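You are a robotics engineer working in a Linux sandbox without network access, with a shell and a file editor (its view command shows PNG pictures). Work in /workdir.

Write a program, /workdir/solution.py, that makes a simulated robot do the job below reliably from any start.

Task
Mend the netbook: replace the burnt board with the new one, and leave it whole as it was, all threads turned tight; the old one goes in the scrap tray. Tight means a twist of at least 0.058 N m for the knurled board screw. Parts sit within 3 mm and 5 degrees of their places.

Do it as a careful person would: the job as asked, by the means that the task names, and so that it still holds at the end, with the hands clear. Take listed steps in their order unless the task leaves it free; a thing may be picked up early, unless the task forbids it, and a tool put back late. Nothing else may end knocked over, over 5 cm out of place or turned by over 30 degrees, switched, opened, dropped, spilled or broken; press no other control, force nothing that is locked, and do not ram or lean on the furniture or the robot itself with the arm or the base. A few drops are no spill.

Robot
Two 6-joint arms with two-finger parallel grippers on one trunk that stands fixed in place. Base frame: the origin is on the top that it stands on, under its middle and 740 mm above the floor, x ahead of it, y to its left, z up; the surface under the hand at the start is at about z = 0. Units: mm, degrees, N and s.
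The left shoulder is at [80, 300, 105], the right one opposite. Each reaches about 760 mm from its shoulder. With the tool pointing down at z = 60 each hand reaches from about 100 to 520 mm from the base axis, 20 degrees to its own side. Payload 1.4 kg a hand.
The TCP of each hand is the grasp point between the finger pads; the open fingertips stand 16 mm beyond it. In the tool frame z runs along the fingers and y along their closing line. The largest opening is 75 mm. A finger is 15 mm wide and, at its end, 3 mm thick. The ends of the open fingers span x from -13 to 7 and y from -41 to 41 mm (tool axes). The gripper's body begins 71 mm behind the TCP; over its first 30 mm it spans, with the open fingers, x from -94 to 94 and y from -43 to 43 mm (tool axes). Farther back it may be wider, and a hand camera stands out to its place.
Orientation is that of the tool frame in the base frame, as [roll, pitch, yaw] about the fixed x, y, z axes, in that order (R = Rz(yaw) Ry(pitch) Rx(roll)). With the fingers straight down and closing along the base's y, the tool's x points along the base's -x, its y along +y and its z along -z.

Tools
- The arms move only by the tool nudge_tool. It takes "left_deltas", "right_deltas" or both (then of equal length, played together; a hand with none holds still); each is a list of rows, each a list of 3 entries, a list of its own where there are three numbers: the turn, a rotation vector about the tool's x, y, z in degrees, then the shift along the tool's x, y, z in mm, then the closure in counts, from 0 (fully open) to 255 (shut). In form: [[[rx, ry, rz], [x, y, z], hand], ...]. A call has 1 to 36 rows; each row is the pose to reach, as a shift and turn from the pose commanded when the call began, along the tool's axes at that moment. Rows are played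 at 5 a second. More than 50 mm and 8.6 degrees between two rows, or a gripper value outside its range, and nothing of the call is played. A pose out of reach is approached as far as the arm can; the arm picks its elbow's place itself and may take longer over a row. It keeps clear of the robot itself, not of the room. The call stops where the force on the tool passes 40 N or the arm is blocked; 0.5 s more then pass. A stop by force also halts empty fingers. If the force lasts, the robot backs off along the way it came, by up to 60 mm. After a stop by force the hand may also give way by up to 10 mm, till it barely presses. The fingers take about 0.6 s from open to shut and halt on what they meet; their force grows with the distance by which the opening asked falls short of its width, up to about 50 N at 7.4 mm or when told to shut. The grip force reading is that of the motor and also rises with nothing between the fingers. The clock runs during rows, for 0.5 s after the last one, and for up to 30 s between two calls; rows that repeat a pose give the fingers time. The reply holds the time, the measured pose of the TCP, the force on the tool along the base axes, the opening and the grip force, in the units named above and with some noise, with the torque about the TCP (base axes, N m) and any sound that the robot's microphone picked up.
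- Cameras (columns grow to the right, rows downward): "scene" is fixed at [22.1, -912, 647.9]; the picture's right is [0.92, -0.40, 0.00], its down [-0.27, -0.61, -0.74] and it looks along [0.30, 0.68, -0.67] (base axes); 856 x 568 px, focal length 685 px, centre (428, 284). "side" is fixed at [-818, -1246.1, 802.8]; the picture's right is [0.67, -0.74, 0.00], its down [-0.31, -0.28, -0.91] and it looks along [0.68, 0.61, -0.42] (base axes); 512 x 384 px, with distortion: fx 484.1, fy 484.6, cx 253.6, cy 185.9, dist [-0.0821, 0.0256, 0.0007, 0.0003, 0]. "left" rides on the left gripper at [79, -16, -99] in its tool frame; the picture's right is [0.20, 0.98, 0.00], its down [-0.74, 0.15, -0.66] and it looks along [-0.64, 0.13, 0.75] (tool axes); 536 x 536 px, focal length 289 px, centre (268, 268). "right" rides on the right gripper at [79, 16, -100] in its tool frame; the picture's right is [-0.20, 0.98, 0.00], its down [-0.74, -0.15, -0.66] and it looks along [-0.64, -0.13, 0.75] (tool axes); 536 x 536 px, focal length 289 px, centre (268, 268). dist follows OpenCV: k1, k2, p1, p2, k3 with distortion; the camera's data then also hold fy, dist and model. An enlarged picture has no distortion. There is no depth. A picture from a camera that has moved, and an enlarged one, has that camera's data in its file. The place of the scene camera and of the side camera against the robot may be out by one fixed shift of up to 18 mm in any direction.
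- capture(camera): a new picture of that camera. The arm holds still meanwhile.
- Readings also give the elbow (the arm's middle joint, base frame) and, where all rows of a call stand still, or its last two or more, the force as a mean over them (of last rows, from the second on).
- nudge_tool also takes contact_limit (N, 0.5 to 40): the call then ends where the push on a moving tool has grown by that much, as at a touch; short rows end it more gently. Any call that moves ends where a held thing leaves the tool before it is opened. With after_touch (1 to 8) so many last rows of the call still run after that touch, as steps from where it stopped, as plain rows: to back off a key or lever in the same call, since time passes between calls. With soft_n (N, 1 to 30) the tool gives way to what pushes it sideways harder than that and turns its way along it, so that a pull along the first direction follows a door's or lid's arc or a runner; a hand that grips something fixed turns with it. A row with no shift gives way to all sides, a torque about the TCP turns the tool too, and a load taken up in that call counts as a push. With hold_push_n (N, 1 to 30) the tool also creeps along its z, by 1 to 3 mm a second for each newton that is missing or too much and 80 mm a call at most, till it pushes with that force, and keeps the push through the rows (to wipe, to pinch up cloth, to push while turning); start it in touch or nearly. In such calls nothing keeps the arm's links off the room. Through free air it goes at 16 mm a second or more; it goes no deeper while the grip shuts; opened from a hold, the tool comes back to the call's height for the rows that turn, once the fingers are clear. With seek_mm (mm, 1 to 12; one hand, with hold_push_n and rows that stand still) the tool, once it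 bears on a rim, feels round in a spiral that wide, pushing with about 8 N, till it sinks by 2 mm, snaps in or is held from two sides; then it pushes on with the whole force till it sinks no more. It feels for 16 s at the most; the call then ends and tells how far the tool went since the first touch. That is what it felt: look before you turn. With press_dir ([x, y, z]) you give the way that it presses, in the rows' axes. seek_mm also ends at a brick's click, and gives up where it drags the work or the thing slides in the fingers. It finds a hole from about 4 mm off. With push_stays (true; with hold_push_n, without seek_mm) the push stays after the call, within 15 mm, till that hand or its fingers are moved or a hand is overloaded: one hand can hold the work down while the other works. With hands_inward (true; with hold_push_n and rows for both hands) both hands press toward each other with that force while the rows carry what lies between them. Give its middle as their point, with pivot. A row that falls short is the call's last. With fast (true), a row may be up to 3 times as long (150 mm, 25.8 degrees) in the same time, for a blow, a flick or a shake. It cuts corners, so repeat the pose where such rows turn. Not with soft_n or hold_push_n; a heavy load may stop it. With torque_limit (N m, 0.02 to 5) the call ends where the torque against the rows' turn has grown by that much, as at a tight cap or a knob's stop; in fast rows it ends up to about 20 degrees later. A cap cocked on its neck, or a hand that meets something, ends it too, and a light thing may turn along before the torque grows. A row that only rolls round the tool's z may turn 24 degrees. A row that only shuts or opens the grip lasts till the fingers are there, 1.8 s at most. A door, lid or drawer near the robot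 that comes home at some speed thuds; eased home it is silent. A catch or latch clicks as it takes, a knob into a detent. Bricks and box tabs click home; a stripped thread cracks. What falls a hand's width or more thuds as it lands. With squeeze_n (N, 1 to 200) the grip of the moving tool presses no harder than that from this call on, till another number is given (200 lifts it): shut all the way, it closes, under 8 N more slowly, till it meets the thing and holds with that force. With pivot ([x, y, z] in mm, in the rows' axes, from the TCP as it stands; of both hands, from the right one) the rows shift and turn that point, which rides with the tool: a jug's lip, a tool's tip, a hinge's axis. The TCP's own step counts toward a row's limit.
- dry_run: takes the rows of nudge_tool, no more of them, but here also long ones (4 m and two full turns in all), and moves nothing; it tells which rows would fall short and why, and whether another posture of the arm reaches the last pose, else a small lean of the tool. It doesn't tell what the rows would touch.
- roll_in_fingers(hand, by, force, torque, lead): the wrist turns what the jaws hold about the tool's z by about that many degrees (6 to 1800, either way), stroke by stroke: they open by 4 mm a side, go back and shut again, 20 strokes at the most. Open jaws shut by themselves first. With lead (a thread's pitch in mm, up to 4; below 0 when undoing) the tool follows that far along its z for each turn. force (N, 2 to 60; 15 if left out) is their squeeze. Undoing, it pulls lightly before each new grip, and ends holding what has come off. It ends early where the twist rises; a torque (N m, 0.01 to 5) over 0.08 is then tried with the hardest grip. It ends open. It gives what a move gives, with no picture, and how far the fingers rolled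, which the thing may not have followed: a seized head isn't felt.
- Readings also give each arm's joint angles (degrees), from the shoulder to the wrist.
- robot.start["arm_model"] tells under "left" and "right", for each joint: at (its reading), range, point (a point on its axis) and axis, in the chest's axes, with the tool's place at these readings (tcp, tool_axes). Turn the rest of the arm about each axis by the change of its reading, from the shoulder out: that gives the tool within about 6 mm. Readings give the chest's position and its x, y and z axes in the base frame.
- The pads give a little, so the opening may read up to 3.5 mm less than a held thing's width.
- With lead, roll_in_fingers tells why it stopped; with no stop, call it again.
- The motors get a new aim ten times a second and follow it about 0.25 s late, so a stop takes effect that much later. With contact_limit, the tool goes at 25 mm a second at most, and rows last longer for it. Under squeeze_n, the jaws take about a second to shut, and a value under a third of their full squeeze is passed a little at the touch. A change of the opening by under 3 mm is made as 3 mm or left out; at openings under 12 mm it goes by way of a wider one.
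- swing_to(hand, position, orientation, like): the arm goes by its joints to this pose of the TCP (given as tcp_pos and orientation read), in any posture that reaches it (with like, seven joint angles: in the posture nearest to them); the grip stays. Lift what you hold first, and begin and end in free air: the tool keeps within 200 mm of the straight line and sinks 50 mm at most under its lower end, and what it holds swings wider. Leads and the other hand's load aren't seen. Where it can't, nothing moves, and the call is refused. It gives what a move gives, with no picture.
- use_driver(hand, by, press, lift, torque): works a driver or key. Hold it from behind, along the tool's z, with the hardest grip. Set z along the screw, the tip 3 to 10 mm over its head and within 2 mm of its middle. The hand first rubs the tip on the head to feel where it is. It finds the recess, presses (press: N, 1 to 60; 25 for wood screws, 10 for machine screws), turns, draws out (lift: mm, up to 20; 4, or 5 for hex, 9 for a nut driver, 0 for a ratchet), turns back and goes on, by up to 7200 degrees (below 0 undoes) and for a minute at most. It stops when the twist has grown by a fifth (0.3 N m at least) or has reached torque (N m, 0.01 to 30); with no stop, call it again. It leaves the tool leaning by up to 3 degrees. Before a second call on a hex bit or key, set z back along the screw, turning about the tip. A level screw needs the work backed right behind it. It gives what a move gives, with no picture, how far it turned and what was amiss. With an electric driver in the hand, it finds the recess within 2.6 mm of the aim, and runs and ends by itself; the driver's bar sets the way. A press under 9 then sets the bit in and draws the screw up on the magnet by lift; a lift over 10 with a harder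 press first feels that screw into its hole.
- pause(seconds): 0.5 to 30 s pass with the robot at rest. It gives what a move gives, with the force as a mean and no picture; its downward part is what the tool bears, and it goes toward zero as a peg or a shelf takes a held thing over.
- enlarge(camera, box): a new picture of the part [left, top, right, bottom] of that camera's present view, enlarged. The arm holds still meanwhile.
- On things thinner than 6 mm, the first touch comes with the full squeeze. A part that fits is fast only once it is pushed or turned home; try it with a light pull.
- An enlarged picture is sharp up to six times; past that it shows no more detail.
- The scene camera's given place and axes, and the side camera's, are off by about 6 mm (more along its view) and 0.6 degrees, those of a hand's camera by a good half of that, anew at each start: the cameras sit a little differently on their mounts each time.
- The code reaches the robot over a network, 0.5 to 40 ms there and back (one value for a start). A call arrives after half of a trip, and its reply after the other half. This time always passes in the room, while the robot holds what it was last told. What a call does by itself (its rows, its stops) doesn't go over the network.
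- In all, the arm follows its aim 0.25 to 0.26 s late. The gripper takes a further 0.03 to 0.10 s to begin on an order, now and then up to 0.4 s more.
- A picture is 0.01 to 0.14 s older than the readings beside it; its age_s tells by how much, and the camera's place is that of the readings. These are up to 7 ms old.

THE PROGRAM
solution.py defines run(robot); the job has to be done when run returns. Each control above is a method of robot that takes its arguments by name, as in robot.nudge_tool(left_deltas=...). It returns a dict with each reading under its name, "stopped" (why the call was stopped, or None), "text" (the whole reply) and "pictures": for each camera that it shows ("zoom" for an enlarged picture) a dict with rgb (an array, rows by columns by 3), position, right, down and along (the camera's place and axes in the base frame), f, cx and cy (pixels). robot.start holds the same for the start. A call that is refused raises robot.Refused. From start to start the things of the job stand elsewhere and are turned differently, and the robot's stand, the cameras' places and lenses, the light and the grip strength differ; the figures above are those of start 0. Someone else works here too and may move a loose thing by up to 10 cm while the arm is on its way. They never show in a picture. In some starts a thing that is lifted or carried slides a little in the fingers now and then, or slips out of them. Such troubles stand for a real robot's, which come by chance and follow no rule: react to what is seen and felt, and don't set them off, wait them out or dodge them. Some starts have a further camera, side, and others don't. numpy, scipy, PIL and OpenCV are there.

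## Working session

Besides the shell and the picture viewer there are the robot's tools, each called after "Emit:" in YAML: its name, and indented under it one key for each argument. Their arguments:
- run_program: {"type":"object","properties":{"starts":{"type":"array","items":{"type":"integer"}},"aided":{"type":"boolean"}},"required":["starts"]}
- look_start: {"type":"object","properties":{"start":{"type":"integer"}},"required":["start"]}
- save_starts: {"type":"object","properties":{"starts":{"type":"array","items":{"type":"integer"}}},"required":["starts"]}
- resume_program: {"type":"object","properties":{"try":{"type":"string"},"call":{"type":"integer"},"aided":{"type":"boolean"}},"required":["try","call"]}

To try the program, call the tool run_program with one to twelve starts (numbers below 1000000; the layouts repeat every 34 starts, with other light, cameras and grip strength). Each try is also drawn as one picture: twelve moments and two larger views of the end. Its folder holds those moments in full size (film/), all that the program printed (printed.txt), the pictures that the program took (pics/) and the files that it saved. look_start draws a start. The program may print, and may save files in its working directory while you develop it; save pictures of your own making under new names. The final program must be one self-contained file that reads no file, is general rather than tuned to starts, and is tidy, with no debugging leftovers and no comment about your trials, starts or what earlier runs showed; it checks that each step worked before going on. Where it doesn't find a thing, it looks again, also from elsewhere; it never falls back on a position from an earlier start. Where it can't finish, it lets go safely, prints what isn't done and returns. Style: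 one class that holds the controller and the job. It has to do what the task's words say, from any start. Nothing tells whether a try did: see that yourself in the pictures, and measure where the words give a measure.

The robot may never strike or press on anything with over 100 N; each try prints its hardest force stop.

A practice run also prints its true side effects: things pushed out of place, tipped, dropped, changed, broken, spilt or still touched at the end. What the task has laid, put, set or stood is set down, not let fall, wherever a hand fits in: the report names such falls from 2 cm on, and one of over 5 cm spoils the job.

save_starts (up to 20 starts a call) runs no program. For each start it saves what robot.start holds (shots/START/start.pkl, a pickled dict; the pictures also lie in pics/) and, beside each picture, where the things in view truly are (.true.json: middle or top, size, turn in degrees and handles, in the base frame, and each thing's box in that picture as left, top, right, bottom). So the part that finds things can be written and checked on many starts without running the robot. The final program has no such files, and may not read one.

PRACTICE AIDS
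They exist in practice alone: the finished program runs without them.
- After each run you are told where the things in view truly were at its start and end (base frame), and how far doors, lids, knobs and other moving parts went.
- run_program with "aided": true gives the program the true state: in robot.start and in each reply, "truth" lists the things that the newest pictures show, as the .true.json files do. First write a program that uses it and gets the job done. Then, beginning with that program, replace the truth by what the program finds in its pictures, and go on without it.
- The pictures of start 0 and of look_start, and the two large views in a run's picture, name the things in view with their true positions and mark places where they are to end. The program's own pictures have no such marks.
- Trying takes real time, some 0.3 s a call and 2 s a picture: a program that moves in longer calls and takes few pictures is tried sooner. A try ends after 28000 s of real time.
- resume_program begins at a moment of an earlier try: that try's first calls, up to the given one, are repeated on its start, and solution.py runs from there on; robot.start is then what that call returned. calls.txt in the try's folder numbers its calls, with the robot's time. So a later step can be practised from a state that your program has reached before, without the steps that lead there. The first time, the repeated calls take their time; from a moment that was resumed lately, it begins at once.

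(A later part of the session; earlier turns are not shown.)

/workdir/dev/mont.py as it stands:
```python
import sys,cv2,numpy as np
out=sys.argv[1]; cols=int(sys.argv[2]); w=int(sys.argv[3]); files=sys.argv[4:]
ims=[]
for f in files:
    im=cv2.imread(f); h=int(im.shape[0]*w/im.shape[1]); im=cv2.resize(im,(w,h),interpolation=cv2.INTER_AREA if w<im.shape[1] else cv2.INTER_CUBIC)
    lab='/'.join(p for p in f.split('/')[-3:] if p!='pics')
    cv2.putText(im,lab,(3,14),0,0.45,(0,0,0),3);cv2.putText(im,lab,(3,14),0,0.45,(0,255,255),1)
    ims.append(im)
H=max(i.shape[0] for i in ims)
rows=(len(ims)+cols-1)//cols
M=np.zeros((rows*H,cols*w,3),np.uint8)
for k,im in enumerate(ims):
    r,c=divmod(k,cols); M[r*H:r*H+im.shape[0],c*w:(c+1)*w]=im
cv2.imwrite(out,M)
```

View /workdir/view/m1.jpg

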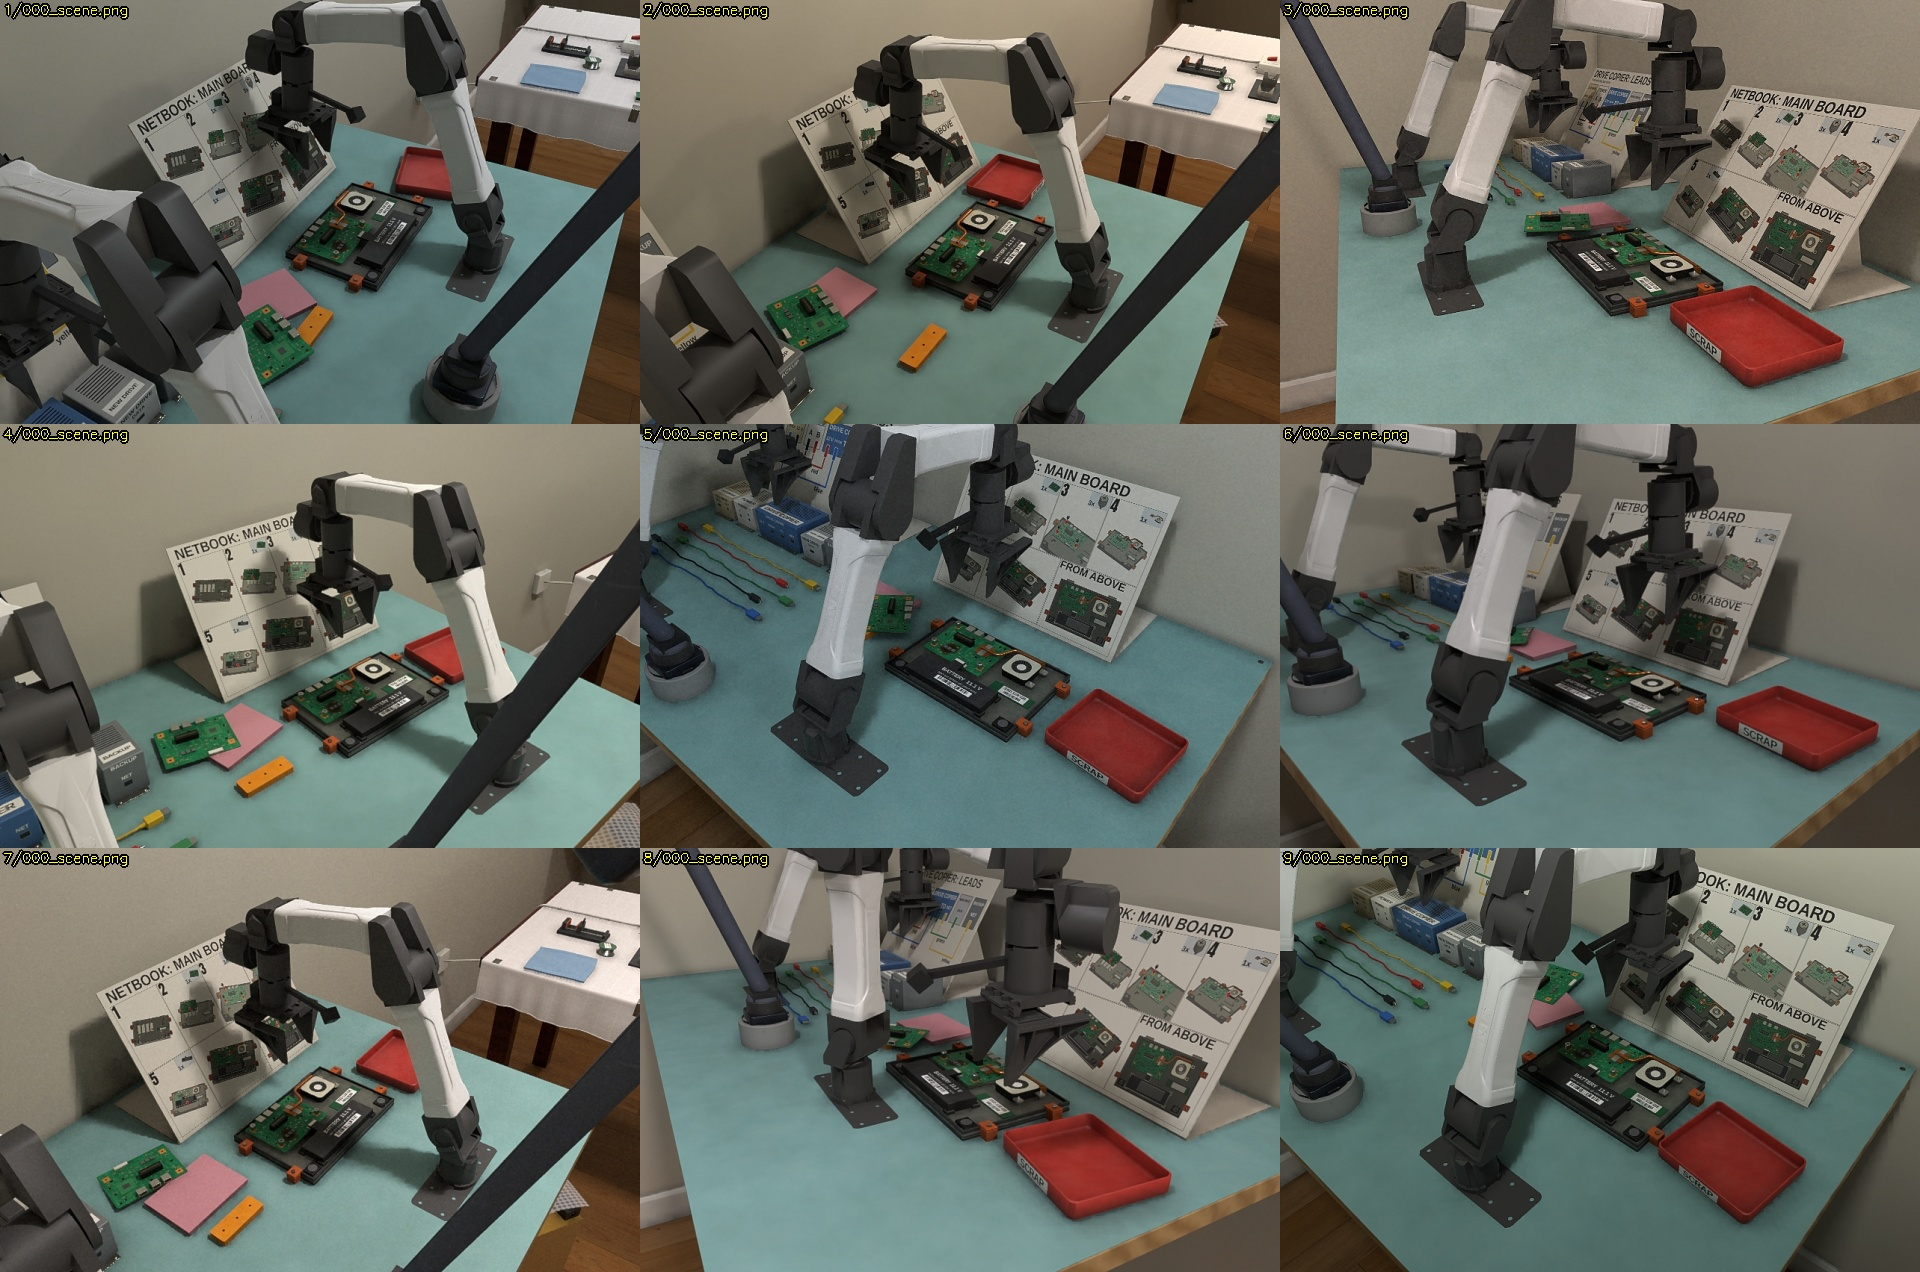

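```bash
cd /workdir && cat > dev/summ.py <<'E'
import json,pickle,glob
import numpy as np
names=set()
for s in range(40):
    th={}
    for f in glob.glob(f'shots/{s}/pics/*.true.json'):
        for t in json.load(open(f))['things']:
            th[t['name']]=t; names.add(t['name'])
    d=pickle.load(open(f'shots/{s}/start.pkl','rb'))
    def g(n):
        t=th.get(n)
        return '-' if t is None else '%s y%d t%d'%(','.join('%d'%v for v in t['centre']),t['yaw'],t['tilt'])
    print(s,len(d['pictures']),'old',g('burnt board'),'| new',g('new board'),'| pad',g('foam pad'),'| tray',g('scrap tray'),'| leaf',g('netbook leaflet'),'| R',np.round(d['right_tcp_pos']).astype(int))
print(names)
E
python3 dev/summ.py; python3 dev/mont.py view/m1.jpg 4 500 shots/{10..21}/pics/000_scene.png;python3 dev/mont.py view/m2.jpg 4 500 shots/{22..33}/pics/000_scene.png
```

```text
0 4 old 366,-219,21 y-90 t0 | new 408,28,16 y-103 t0 | pad - | tray 354,-526,13 y-112 t0 | leaf 595,-293,133 y-94 t0 | R [ 399 -298  131]
1 4 old 316,-219,21 y-90 t0 | new 288,55,17 y157 t2 | pad 338,-21,5 y-116 t0 | tray 238,-520,13 y-76 t0 | leaf 532,-240,133 y-89 t0 | R [ 398 -298  131]
2 4 old 316,-269,21 y-90 t0 | new 446,-6,16 y157 t0 | pad 444,-59,5 y-94 t0 | tray 351,-561,13 y-88 t0 | leaf 540,-382,133 y-91 t0 | R [ 397 -298  132]
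3 4 old 366,-319,21 y-90 t0 | new 297,-138,18 y-20 t0 | pad 387,-105,5 y-90 t0 | tray 374,-620,13 y-90 t0 | leaf 593,-393,133 y-92 t0 | R [ 398 -298  131]
4 4 old 366,-219,21 y-90 t0 | new 433,35,16 y-104 t0 | pad - | tray 321,-513,13 y-95 t0 | leaf 598,-269,133 y-88 t0 | R [ 400 -298  131]
5 4 old 366,-319,21 y-90 t0 | new 353,-129,18 y-141 t1 | pad 376,-83,5 y-90 t0 | tray - | leaf 603,-320,133 y-90 t0 | R [ 398 -298  131]
6 4 old 366,-219,21 y-90 t0 | new 366,60,17 y-134 t5 | pad 387,-5,5 y-90 t0 | tray 433,-538,13 y-96 t0 | leaf 586,-175,133 y-90 t0 | R [ 398 -298  131]
7 4 old 366,-219,21 y-90 t0 | new 490,20,12 y75 t5 | pad - | tray 295,-523,13 y-89 t0 | leaf 590,-281,133 y-90 t0 | R [ 398 -298  131]
8 4 old 266,-319,21 y-90 t0 | new 204,-110,18 y131 t0 | pad 306,-101,5 y-85 t0 | tray 237,-627,13 y-96 t0 | leaf 494,-429,133 y-88 t0 | R [ 158 -539  131]
9 4 old 366,-269,21 y-90 t0 | new 471,-37,16 y12 t0 | pad 419,-75,5 y-108 t0 | tray - | leaf 582,-388,133 y-89 t0 | R [ 399 -298  131]
10 4 old 366,-219,21 y-90 t0 | new 463,39,15 y172 t7 | pad 406,8,5 y-78 t0 | tray 400,-525,13 y-83 t0 | leaf 602,-302,133 y-91 t0 | R [ 397 -298  131]
11 4 old 366,-219,21 y-90 t0 | new 470,31,16 y133 t0 | pad - | tray 370,-529,13 y-100 t0 | leaf 596,-342,133 y-89 t0 | R [ 399 -298  130]
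12 4 old 366,-269,21 y-90 t0 | new 455,-1,14 y-45 t6 | pad 383,-53,5 y-90 t0 | tray - | leaf 594,-326,133 y-91 t0 | R [ 399 -298  131]
13 4 old 366,-219,21 y-90 t0 | new 345,50,17 y-16 t5 | pad 387,-5,5 y-90 t0 | tray 352,-520,13 y-87 t0 | leaf 588,-276,133 y-88 t0 | R [ 397 -298  129]
14 4 old 366,-219,21 y-90 t0 | new 410,9,16 y3 t0 | pad 420,-39,5 y-90 t0 | tray 383,-533,13 y-76 t0 | leaf 601,-290,133 y-90 t0 | R [ 399 -298  131]
15 4 old 316,-219,21 y-90 t0 | new 493,21,6 y121 t0 | pad - | tray 338,-534,13 y-96 t0 | leaf 549,-291,133 y-89 t0 | R [ 398 -298  131]
16 4 old 366,-219,21 y-90 t0 | new 322,43,18 y66 t5 | pad 387,-5,5 y-90 t0 | tray 396,-514,13 y-87 t0 | leaf 597,-250,133 y-87 t0 | R [ 399 -297  131]
17 4 old 366,-219,21 y-90 t0 | new 502,12,16 y103 t0 | pad - | tray 310,-528,13 y-104 t0 | leaf 583,-343,133 y-89 t0 | R [ 399 -297  131]
18 4 old 366,-219,21 y-90 t0 | new 310,38,18 y35 t5 | pad 390,-8,5 y-91 t0 | tray 375,-516,13 y-95 t0 | leaf 587,-305,133 y-89 t0 | R [ 398 -298  131]
19 4 old 316,-219,21 y-90 t0 | new 304,10,18 y20 t1 | pad 334,-18,5 y-85 t0 | tray 220,-520,13 y-85 t0 | leaf 542,-285,133 y-90 t0 | R [ 399 -298  131]
20 4 old 366,-219,21 y-90 t0 | new 348,27,18 y149 t1 | pad - | tray 366,-546,13 y-87 t0 | leaf 594,-229,133 y-92 t0 | R [ 397 -297  132]
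21 4 old 366,-269,21 y-90 t0 | new 506,-15,16 y-24 t0 | pad 447,-54,5 y-103 t0 | tray 337,-583,13 y-89 t0 | leaf 583,-380,133 y-90 t0 | R [ 399 -297  131]
22 4 old 366,-319,21 y-90 t0 | new 370,-127,17 y61 t1 | pad 394,-115,5 y-92 t0 | tray 385,-619,13 y-103 t0 | leaf 594,-294,133 y-93 t0 | R [ 397 -298  130]
23 4 old 316,-269,21 y-90 t0 | new 129,-112,6 y-114 t0 | pad 337,-55,5 y-90 t0 | tray 333,-573,13 y-84 t0 | leaf 548,-315,133 y-88 t0 | R [ 400 -298  130]
24 4 old 366,-219,21 y-90 t0 | new 454,24,16 y161 t0 | pad 393,-22,5 y-106 t0 | tray 372,-514,13 y-95 t0 | leaf 593,-293,133 y-88 t0 | R [ 400 -298  131]
25 4 old 366,-219,21 y-90 t0 | new 418,4,16 y-10 t0 | pad - | tray 374,-514,13 y-97 t0 | leaf 603,-275,133 y-89 t0 | R [ 397 -298  131]
26 4 old 366,-219,21 y-90 t0 | new 547,39,6 y101 t0 | pad - | tray 373,-525,13 y-84 t0 | leaf 593,-322,133 y-91 t0 | R [ 399 -298  131]
27 4 old 366,-269,21 y-90 t0 | new 488,-28,15 y15 t6 | pad 407,-60,5 y-108 t0 | tray 408,-558,13 y-86 t0 | leaf 606,-364,133 y-89 t0 | R [ 397 -298  131]
28 4 old 366,-219,21 y-90 t0 | new 355,35,17 y84 t1 | pad 390,7,5 y-85 t0 | tray 384,-529,13 y-87 t0 | leaf 588,-234,133 y-91 t0 | R [ 399 -298  131]
29 4 old 366,-219,21 y-90 t0 | new 341,20,18 y44 t1 | pad - | tray 511,-484,13 y-96 t0 | leaf 564,-156,133 y-92 t0 | R [ 399 -298  131]
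30 4 old 366,-219,21 y-90 t0 | new 335,31,18 y-144 t1 | pad - | tray 374,-542,13 y-95 t0 | leaf 578,-211,133 y-91 t0 | R [ 398 -298  131]
31 4 old 366,-219,21 y-90 t0 | new 543,37,6 y146 t0 | pad 387,-5,5 y-90 t0 | tray 368,-518,13 y-100 t0 | leaf 589,-268,133 y-91 t0 | R [ 398 -298  131]
32 4 old 366,-269,21 y-90 t0 | new 437,10,16 y110 t0 | pad 406,-58,5 y-83 t0 | tray 400,-574,13 y-91 t0 | leaf 590,-309,133 y-90 t0 | R [ 398 -298  131]
33 4 old 366,-219,21 y-90 t0 | new 466,37,13 y84 t7 | pad - | tray 353,-546,13 y-86 t0 | leaf 581,-272,133 y-90 t0 | R [ 399 -298  131]
34 4 old 366,-219,21 y-90 t0 | new 408,28,16 y-103 t0 | pad - | tray 354,-526,13 y-112 t0 | leaf 595,-293,133 y-94 t0 | R [ 400 -298  131]
35 4 old 316,-219,21 y-90 t0 | new 288,55,17 y157 t2 | pad 338,-21,5 y-116 t0 | tray 238,-520,13 y-76 t0 | leaf 532,-240,133 y-89 t0 | R [ 398 -298  131]
36 4 old 316,-269,21 y-90 t0 | new 446,-6,16 y157 t0 | pad 444,-59,5 y-94 t0 | tray 351,-561,13 y-88 t0 | leaf 540,-382,133 y-91 t0 | R [ 397 -298  132]
37 4 old 366,-319,21 y-90 t0 | new 297,-138,18 y-20 t0 | pad 387,-105,5 y-90 t0 | tray 374,-620,13 y-90 t0 | leaf 593,-393,133 y-92 t0 | R [ 398 -298  131]
38 4 old 366,-219,21 y-90 t0 | new 433,35,16 y-104 t0 | pad - | tray 321,-513,13 y-95 t0 | leaf 598,-269,133 y-88 t0 | R [ 400 -298  131]
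39 4 old 366,-319,21 y-90 t0 | new 353,-129,18 y-141 t1 | pad 376,-83,5 y-90 t0 | tray - | leaf 603,-320,133 y-90 t0 | R [ 399 -298  131]
{'black power plug', 'scrap', 'red power plug', 'netbook battery', 'scrap tray', 'foam pad', 'new board', 'netbook cooler', 'wiring chart', 'green data plug', 'yellow network plug', 'netbook leaflet', 'burnt board', 'blue data plug', 'knurled board screw'}
```

View /workdir/view/m1.jpg

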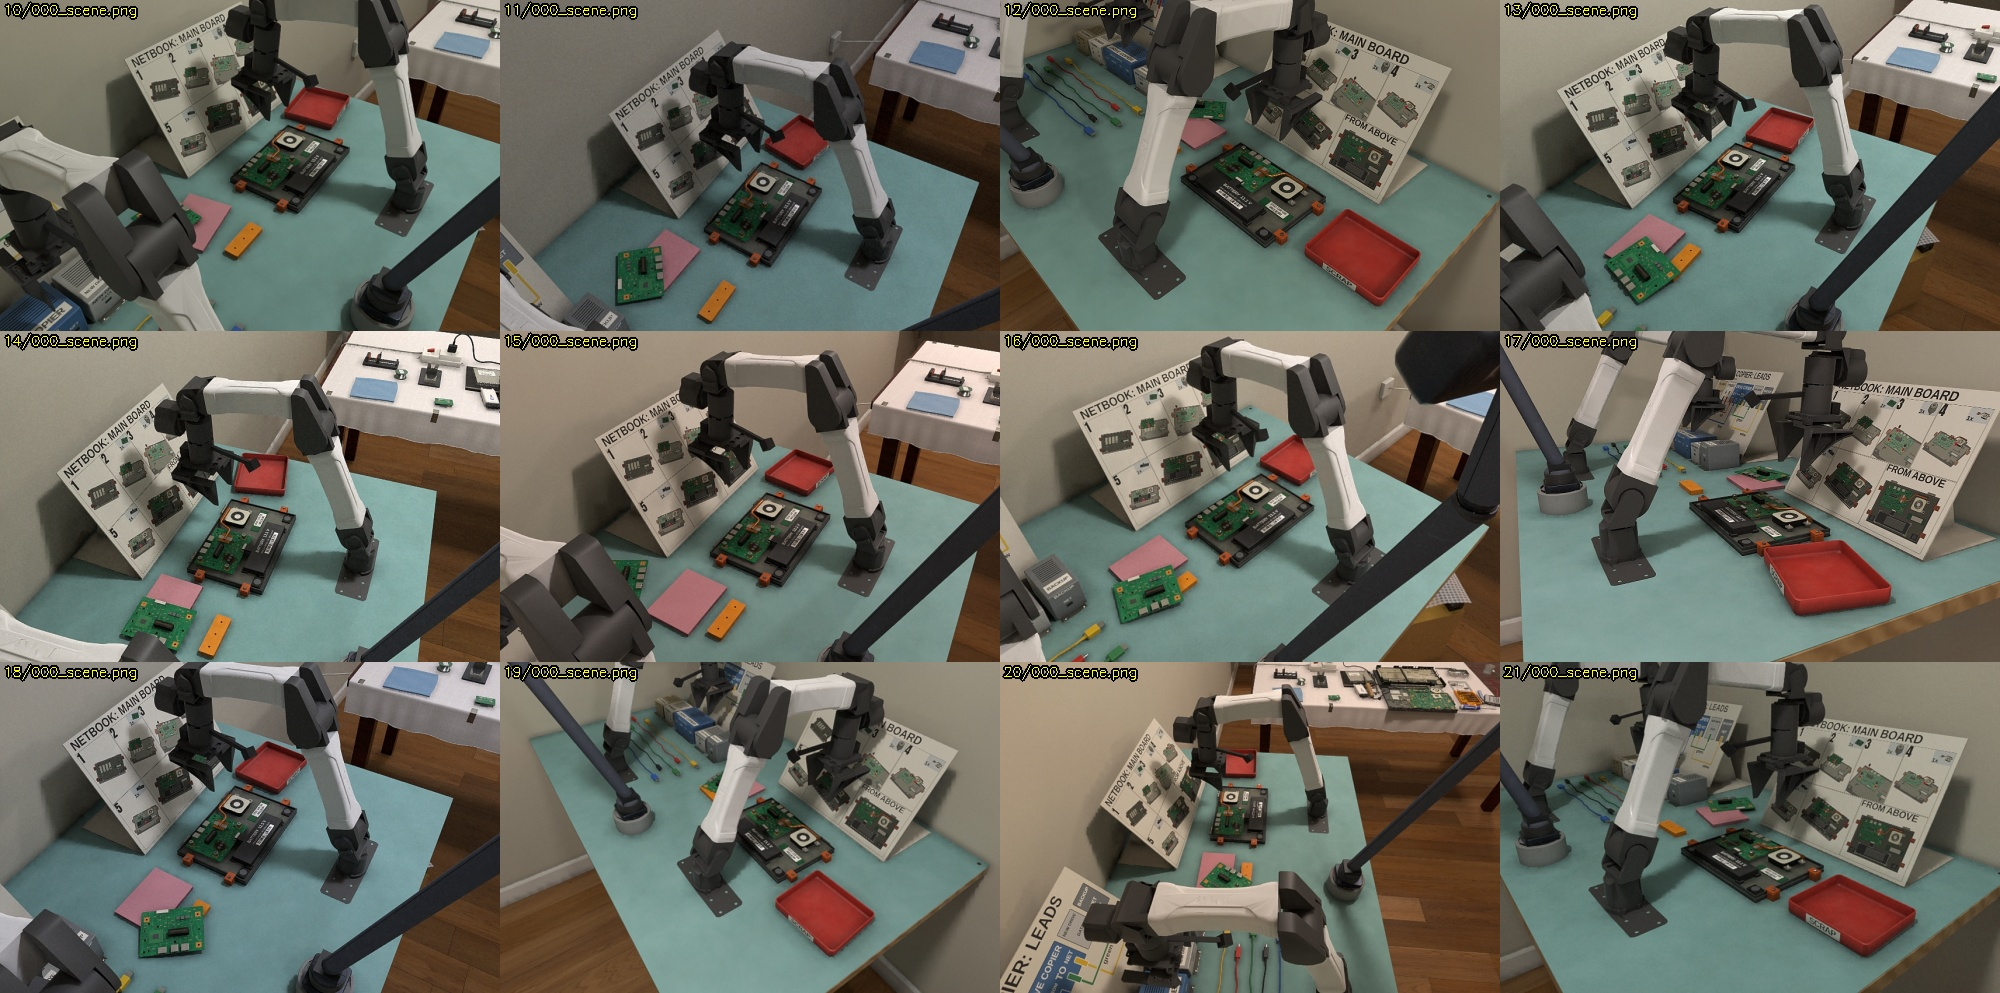

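View /workdir/view/m2.jpg

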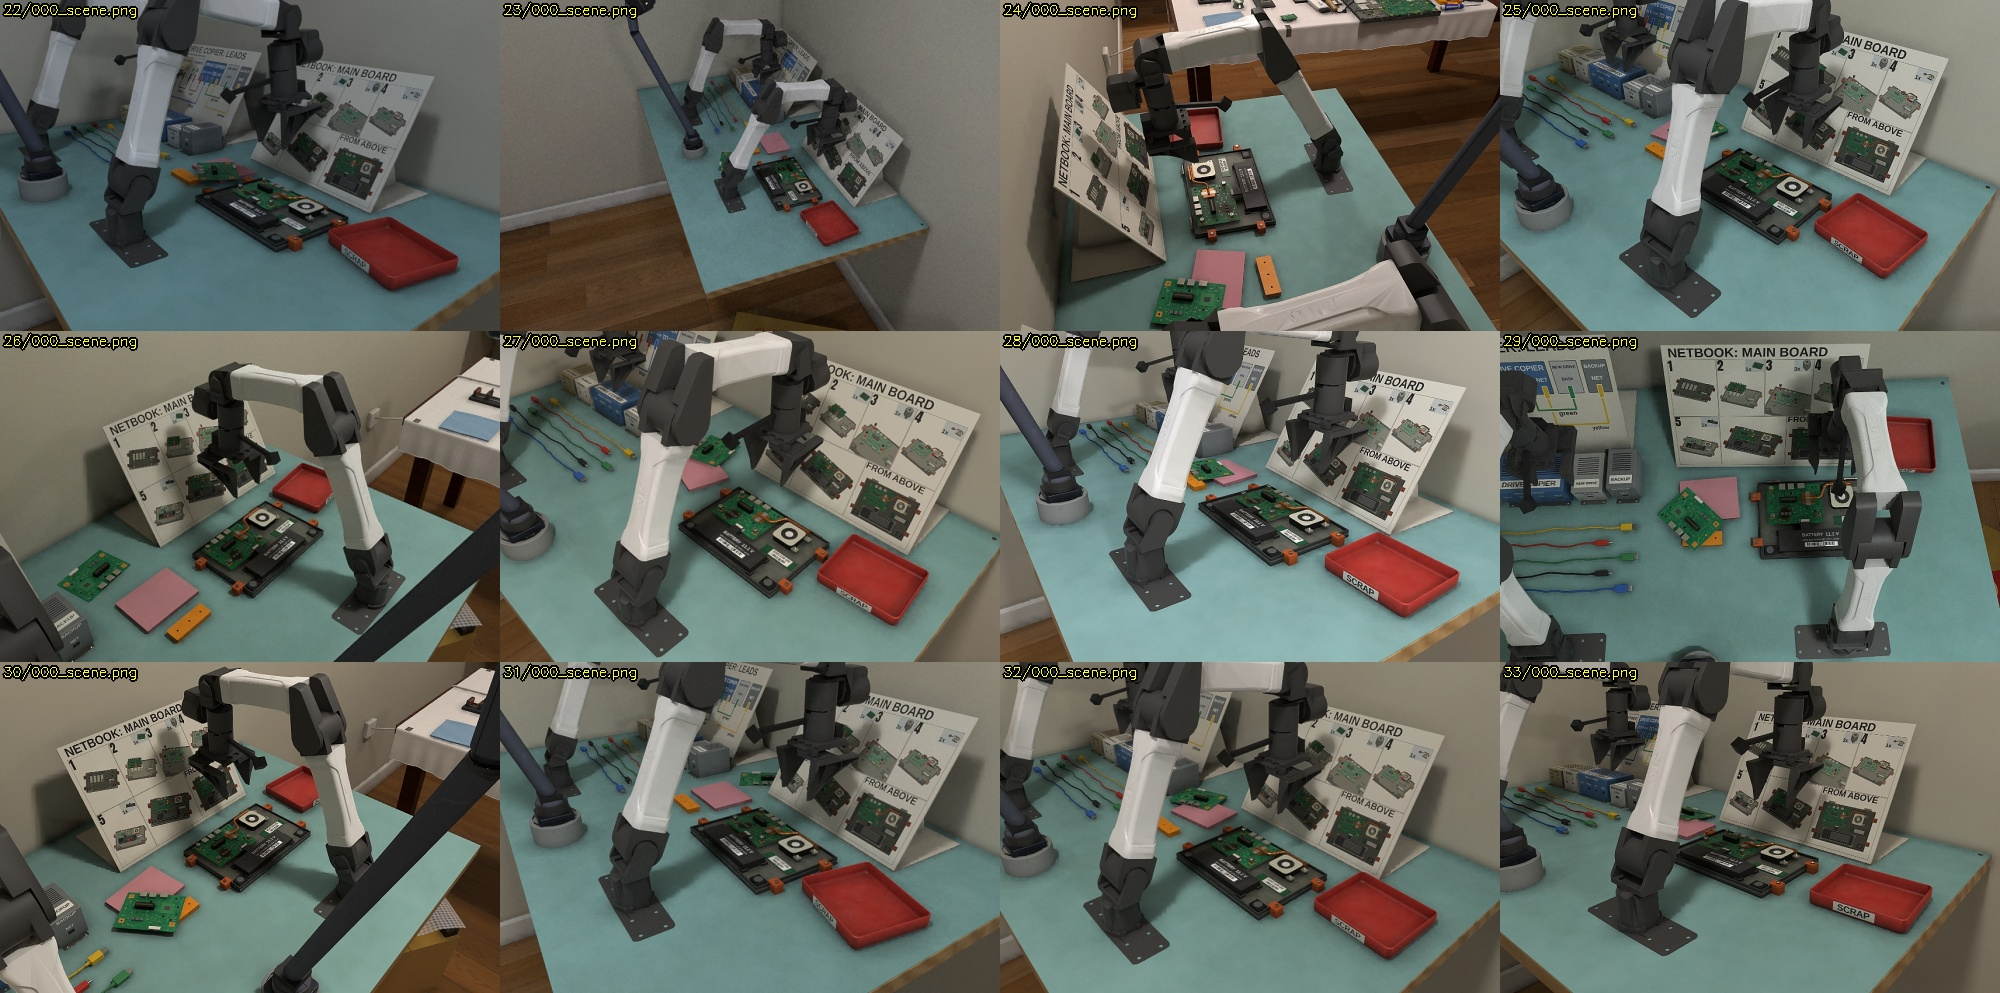

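```bash
cd /workdir && cat > solution.py <<'E'
import numpy as np, cv2, pickle
from scipy.spatial.transform import Rotation as Rot
def run(robot):
    s=robot.start
    print([k for k in dir(robot) if not k.startswith('_')])
    r=robot.enlarge(camera='scene',box=[500,100,840,420]); print(r['text']); print({k:(v if k!='rgb' else v.shape) for k,v in r['pictures']['zoom'].items()})
    for b in ([560,125,680,245],[640,135,760,255],[720,150,840,270],[510,200,630,320],[590,220,740,370]):
        robot.enlarge(camera='scene',box=b)
    r=robot.nudge_tool(right_deltas=[[[0,0,0],[10,-10,0],0],[[0,0,0],[30,-30,0],0],[[0,0,0],[50,-50,0],0],[[0,0,0],[70,-50,0],0]])
    print(r['text']); print(r.keys(), r['pictures'].keys()); print(r.get('truth'))
    r=robot.capture(camera='right'); print(r['text']); print(r.keys())
    r=robot.enlarge(camera='right',box=[0,0,268,268]); print(r['text']); print({k:(v if k!='rgb' else v.shape) for k,v in r['pictures']['zoom'].items()})
    r=robot.enlarge(camera='right',box=[268,0,536,268])
    r=robot.enlarge(camera='right',box=[134,0,402,268])
E
```

```text
(no output)
```

Emit:
run_program:
  starts: [3]
  aided: true

```text
start 3: the program ran to its end; ended at 1 s after 11 calls; force stops 0; side effects: none; picture: runs/003_start3/film.png
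truly, at the start (base frame, mm): new board middle [297.0, -138.0, 18.0], turned -20.0 degrees; knurled board screw middle [403.0, -267.0, 19.0], turned -90.0 degrees; knurled board screw middle [336.0, -267.0, 19.0], turned -90.0 degrees; knurled board screw middle [336.0, -372.0, 19.0], turned -90.0 degrees; netbook cooler middle [382.0, -403.0, 20.0], turned -90.0 degrees; netbook battery middle [289.0, -357.0, 18.0], turned -90.0 degrees; burnt board middle [366.0, -319.0, 21.0], turned -90.0 degrees; scrap top [374.0, -620.0, 4.0], turned -90.0 degrees; wiring chart middle [603.0, 275.0, 133.0], turned -90.0 degrees; netbook leaflet middle [593.0, -393.0, 133.0], turned -92.0 degrees; foam pad middle [387.0, -105.0, 5.0], turned -90.0 degrees; red power plug middle [292.0, 123.0, 6.0], turned 180.0 degrees; yellow network plug middle [327.0, 67.0, 7.0], turned 180.0 degrees; black power plug middle [222.0, 118.0, 6.0], turned 180.0 degrees; green data plug middle [257.0, 63.0, 5.0], turned 180.0 degrees; scrap tray middle [374.0, -620.0, 13.0], turned -90.0 degrees
truly, at the end (base frame, mm): new board middle [297.0, -138.0, 18.0], turned -20.0 degrees; knurled board screw middle [403.0, -267.0, 19.0], turned -90.0 degrees; knurled board screw middle [336.0, -267.0, 19.0], turned -90.0 degrees; knurled board screw middle [336.0, -372.0, 19.0], turned -90.0 degrees; netbook cooler middle [382.0, -403.0, 20.0], turned -90.0 degrees; netbook battery middle [289.0, -357.0, 18.0], turned -90.0 degrees; burnt board middle [366.0, -319.0, 21.0], turned -90.0 degrees; scrap top [374.0, -620.0, 4.0], turned -90.0 degrees; wiring chart middle [603.0, 275.0, 133.0], turned -90.0 degrees; red power plug middle [292.0, 123.0, 6.0], turned 180.0 degrees; netbook leaflet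 middle [593.0, -393.0, 133.0], turned -92.0 degrees; yellow network plug middle [327.0, 67.0, 7.0], turned 180.0 degrees; foam pad middle [387.0, -105.0, 5.0], turned -90.0 degrees; black power plug middle [222.0, 118.0, 6.0], turned 180.0 degrees; scrap tray middle [374.0, -620.0, 13.0], turned -90.0 degrees; green data plug middle [257.0, 63.0, 5.0], turned 180.0 degrees
: -20.0, 'tilt': 0, 'foot_top_z': [12.0, 25.0]}, {'name': 'knurled board screw', 'centre': [403.0, -267.0, 19.0], 'size': [10.0, 10.0, 18.0], 'yaw': -90.0, 'tilt': 0, 'foot_top_z': [11.0, 28.0]}, {'name': 'knurled board screw', 'centre': [336.0, -267.0, 19.0], 'size': [10.0, 10.0, 18.0], 'yaw': -90.0, 'tilt': 0, 'foot_top_z': [11.0, 28.0]}, {'name': 'knurled board screw', 'centre': [336.0, -372.0, 19.0], 'size': [10.0, 10.0, 18.0], 'yaw': -90.0, 'tilt': 0, 'foot_top_z': [11.0, 28.0]}, {'name': 'netbook cooler', 'centre': [382.0, -403.0, 20.0], 'size': [130.0, 64.0, 16.0], 'yaw': -90.0, 'tilt': 0, 'foot_top_z': [12.0, 28.0]}, {'name': 'netbook battery', 'centre': [289.0, -357.0, 18.0], 'size': [160.0, 73.0, 16.0], 'yaw': -90.0, 'tilt': 0, 'foot_top_z': [10.0, 26.0]}, {'name': 'burnt board', 'centre': [366.0, -319.0, 21.0], 'size': [126.0, 96.0, 13.0], 'yaw': -90.0, 'tilt': 0, 'foot_top_z': [15.0, 28.0]}, {'name': 'scrap', 'top': [374.0, -620.0, 4.0], 'size': [159.0, 134.0], 'yaw': -90.0}, {'name': 'wiring chart', 'centre': [603.0, 275.0, 133.0], 'size': [420.0, 193.0, 265.0], 'yaw': -90.0, 'tilt': 0, 'foot_top_z': [0.0, 265.0]}, {'name': 'red power plug', 'centre': [292.0, 123.0, 6.0], 'size': [12.0, 12.0, 46.0], 'yaw': 180.0, 'tilt': 90, 'foot_top_z': [0.0, 12.0]}, {'name': 'netbook leaflet', 'centre': [593.0, -393.0, 133.0], 'size': [420.0, 193.0, 265.0], 'yaw': -92.0, 'tilt': 0, 'foot_top_z': [0.0,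 265.0]}, {'name': 'yellow network plug', 'centre': [327.0, 67.0, 7.0], 'size': [15.0, 13.0, 48.0], 'yaw': 180.0, 'tilt': 90, 'foot_top_z': [0.0, 13.0]}, {'name': 'foam pad', 'centre': [387.0, -105.0, 5.0], 'size': [136.0, 104.0, 10.0], 'yaw': -90.0, 'tilt': 0, 'foot_top_z': [0.0, 10.0]}, {'name': 'black power plug', 'centre': [222.0, 118.0, 6.0], 'size': [12.0, 12.0, 46.0], 'yaw': 180.0, 'tilt': 90, 'foot_top_z': [0.0, 12.0]}, {'name': 'scrap tray', 'centre': [374.0, -620.0, 13.0], 'size': [165.0, 140.0, 26.0], 'yaw': -90.0, 'tilt': 0, 'foot_top_z': [0.0, 26.0]}, {'name': 'green data plug', 'centre': [257.0, 63.0, 5.0], 'size': [17.0, 10.0, 46.0], 'yaw': 180.0, 'tilt': 90, 'foot_top_z': [0.0, 10.0]}]
taken
dict_keys(['stopped', 'text', 'taken', 'truth', 'pictures'])
2.00 times; it has an f, cx and cy of its own
{'position': array([ 249.1, -332.7,  229.2]), 'right': array([0.1979, 0.9803, 0.002 ]), 'down': array([ 0.7407, -0.1509,  0.6546]), 'along': array([ 0.642 , -0.1281, -0.7559]), 'f': 577.8, 'cx': 536.0, 'cy': 536.0, 'age_s': 0.047, 'rgb': (536, 536, 3)}
```

```bash
cd /workdir && ls runs/003_start3 runs/003_start3/*/; cut -c1-400 runs/003_start3/printed.txt; cat runs/003_start3/calls.txt | cut -c1-200; python3 dev/mont.py view/m1.jpg 3 660 runs/003_start3/pics/00[1-6]*zoom*.png; python3 dev/mont.py view/m2.jpg 2 800 $(ls runs/003_start3/pics/*.png | tail -4)
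```

```text
runs/003_start3:
calls.txt
film
film.png
pics
printed.txt
solution.py

runs/003_start3/film/:
00_0s.png
01_0s.png
02_0s.png
03_0s.png
04_0s.png
05_0s.png
06_1s.png
07_1s.png
08_1s.png
09_1s.png
10_1s.png
11_1s.png

runs/003_start3/pics/:
000_left.json
000_left.png
000_right.json
000_right.png
000_scene.json
000_scene.png
000_side.json
000_side.png
001_zoom.json
001_zoom.png
002_zoom.json
002_zoom.png
003_zoom.json
003_zoom.png
004_zoom.json
004_zoom.png
005_zoom.json
005_zoom.png
006_zoom.json
006_zoom.png
008_right.json
008_right.png
009_zoom.json
009_zoom.png
010_zoom.json
010_zoom.png
011_zoom.json
011_zoom.png
['Refused', 'start']
1.78 times; it has an f, cx and cy of its own
{'position': array([  -38.8, -1089.4,   359.3]), 'right': array([ 0.9127, -0.4087,  0.    ]), 'down': array([-0.1239, -0.2768, -0.9529]), 'along': array([ 0.3894,  0.8697, -0.3032]), 'f': 1291.7, 'cx': 96.3, 'cy': 326.6, 'age_s': 0.06, 'rgb': (568, 856, 3)}
clock: 1.4
left_tcp_pos: [398.6, 297.1, 135.2]
left_orientation: [-179.7, 0.3, -179.8]
left_contact_force: [-0.3, 0.6, 0.1]
left_moment: [-0.02, 0.04, 0.01]
left_width: 75.0
left_finger_force: 0.0
left_joint angles: [0.3, 24.9, 0.0, 71.7, 83.1, 89.7, 0.5]
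left_elbow: [190.9, 299.1, 343.9]
right_tcp_pos: [328.1, -348.4, 129.8]
right_orientation: [179.8, -0.1, -179.8]
right_contact_force: [5.1, -1.0, 3.1]
right_moment: [-0.01, 0.09, -0.01]
right_width: 75.0
right_finger_force: 0.1
right_joint angles: [-8.9, 9.7, 0.0, 93.1, 77.4, 89.8, -9.2]
right_elbow: [123.2, -310.1, 364.9]
right joints allow a turn about the tool's z of: [130.0, -110.0]
chest position: [0.1, 0.0, 105.0]
chest axes: [[1.0, 0.0, 0.0], [0.0, 1.0, 0.0], [0.0, 0.0, 1.0]]
dict_keys(['stopped', 'text', 'clock', 'left_tcp_pos', 'left_orientation', 'left_contact_force', 'left_moment', 'left_width', 'left_finger_force', 'left_joint angles', 'left_elbow', 'right_tcp_pos', 'right_orientation', 'right_contact_force', 'right_moment', 'right_width', 'right_finger_force', 'right_joint angles', 'right_elbow', "right joints allow a turn about the tool's z of", 'chest position'
[{'name': 'new board', 'centre': [297.0, -138.0, 18.0], 'size': [126.0, 96.0, 13.0], 'yaw': -20.0, 'tilt': 0, 'foot_top_z': [12.0, 25.0]}, {'name': 'knurled board screw', 'centre': [403.0, -267.0, 19.0], 'size': [10.0, 10.0, 18.0], 'yaw': -90.0, 'tilt': 0, 'foot_top_z': [11.0, 28.0]}, {'name': 'knurled board screw', 'centre': [336.0, -267.0, 19.0], 'size': [10.0, 10.0, 18.0], 'yaw': -90.0, 'tilt':
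taken
dict_keys(['stopped', 'text', 'taken', 'truth', 'pictures'])
2.00 times; it has an f, cx and cy of its own
{'position': array([ 249.1, -332.7,  229.2]), 'right': array([0.1979, 0.9803, 0.002 ]), 'down': array([ 0.7407, -0.1509,  0.6546]), 'along': array([ 0.642 , -0.1281, -0.7559]), 'f': 577.8, 'cx': 536.0, 'cy': 536.0, 'age_s': 0.047, 'rgb': (536, 536, 3)}
1 0.1 s enlarge
2 0.1 s enlarge
3 0.1 s enlarge
4 0.1 s enlarge
5 0.1 s enlarge
6 0.1 s enlarge
7 1.4 s nudge_tool
8 1.4 s capture
9 1.5 s enlarge
10 1.5 s enlarge
11 1.5 s enlarge
```

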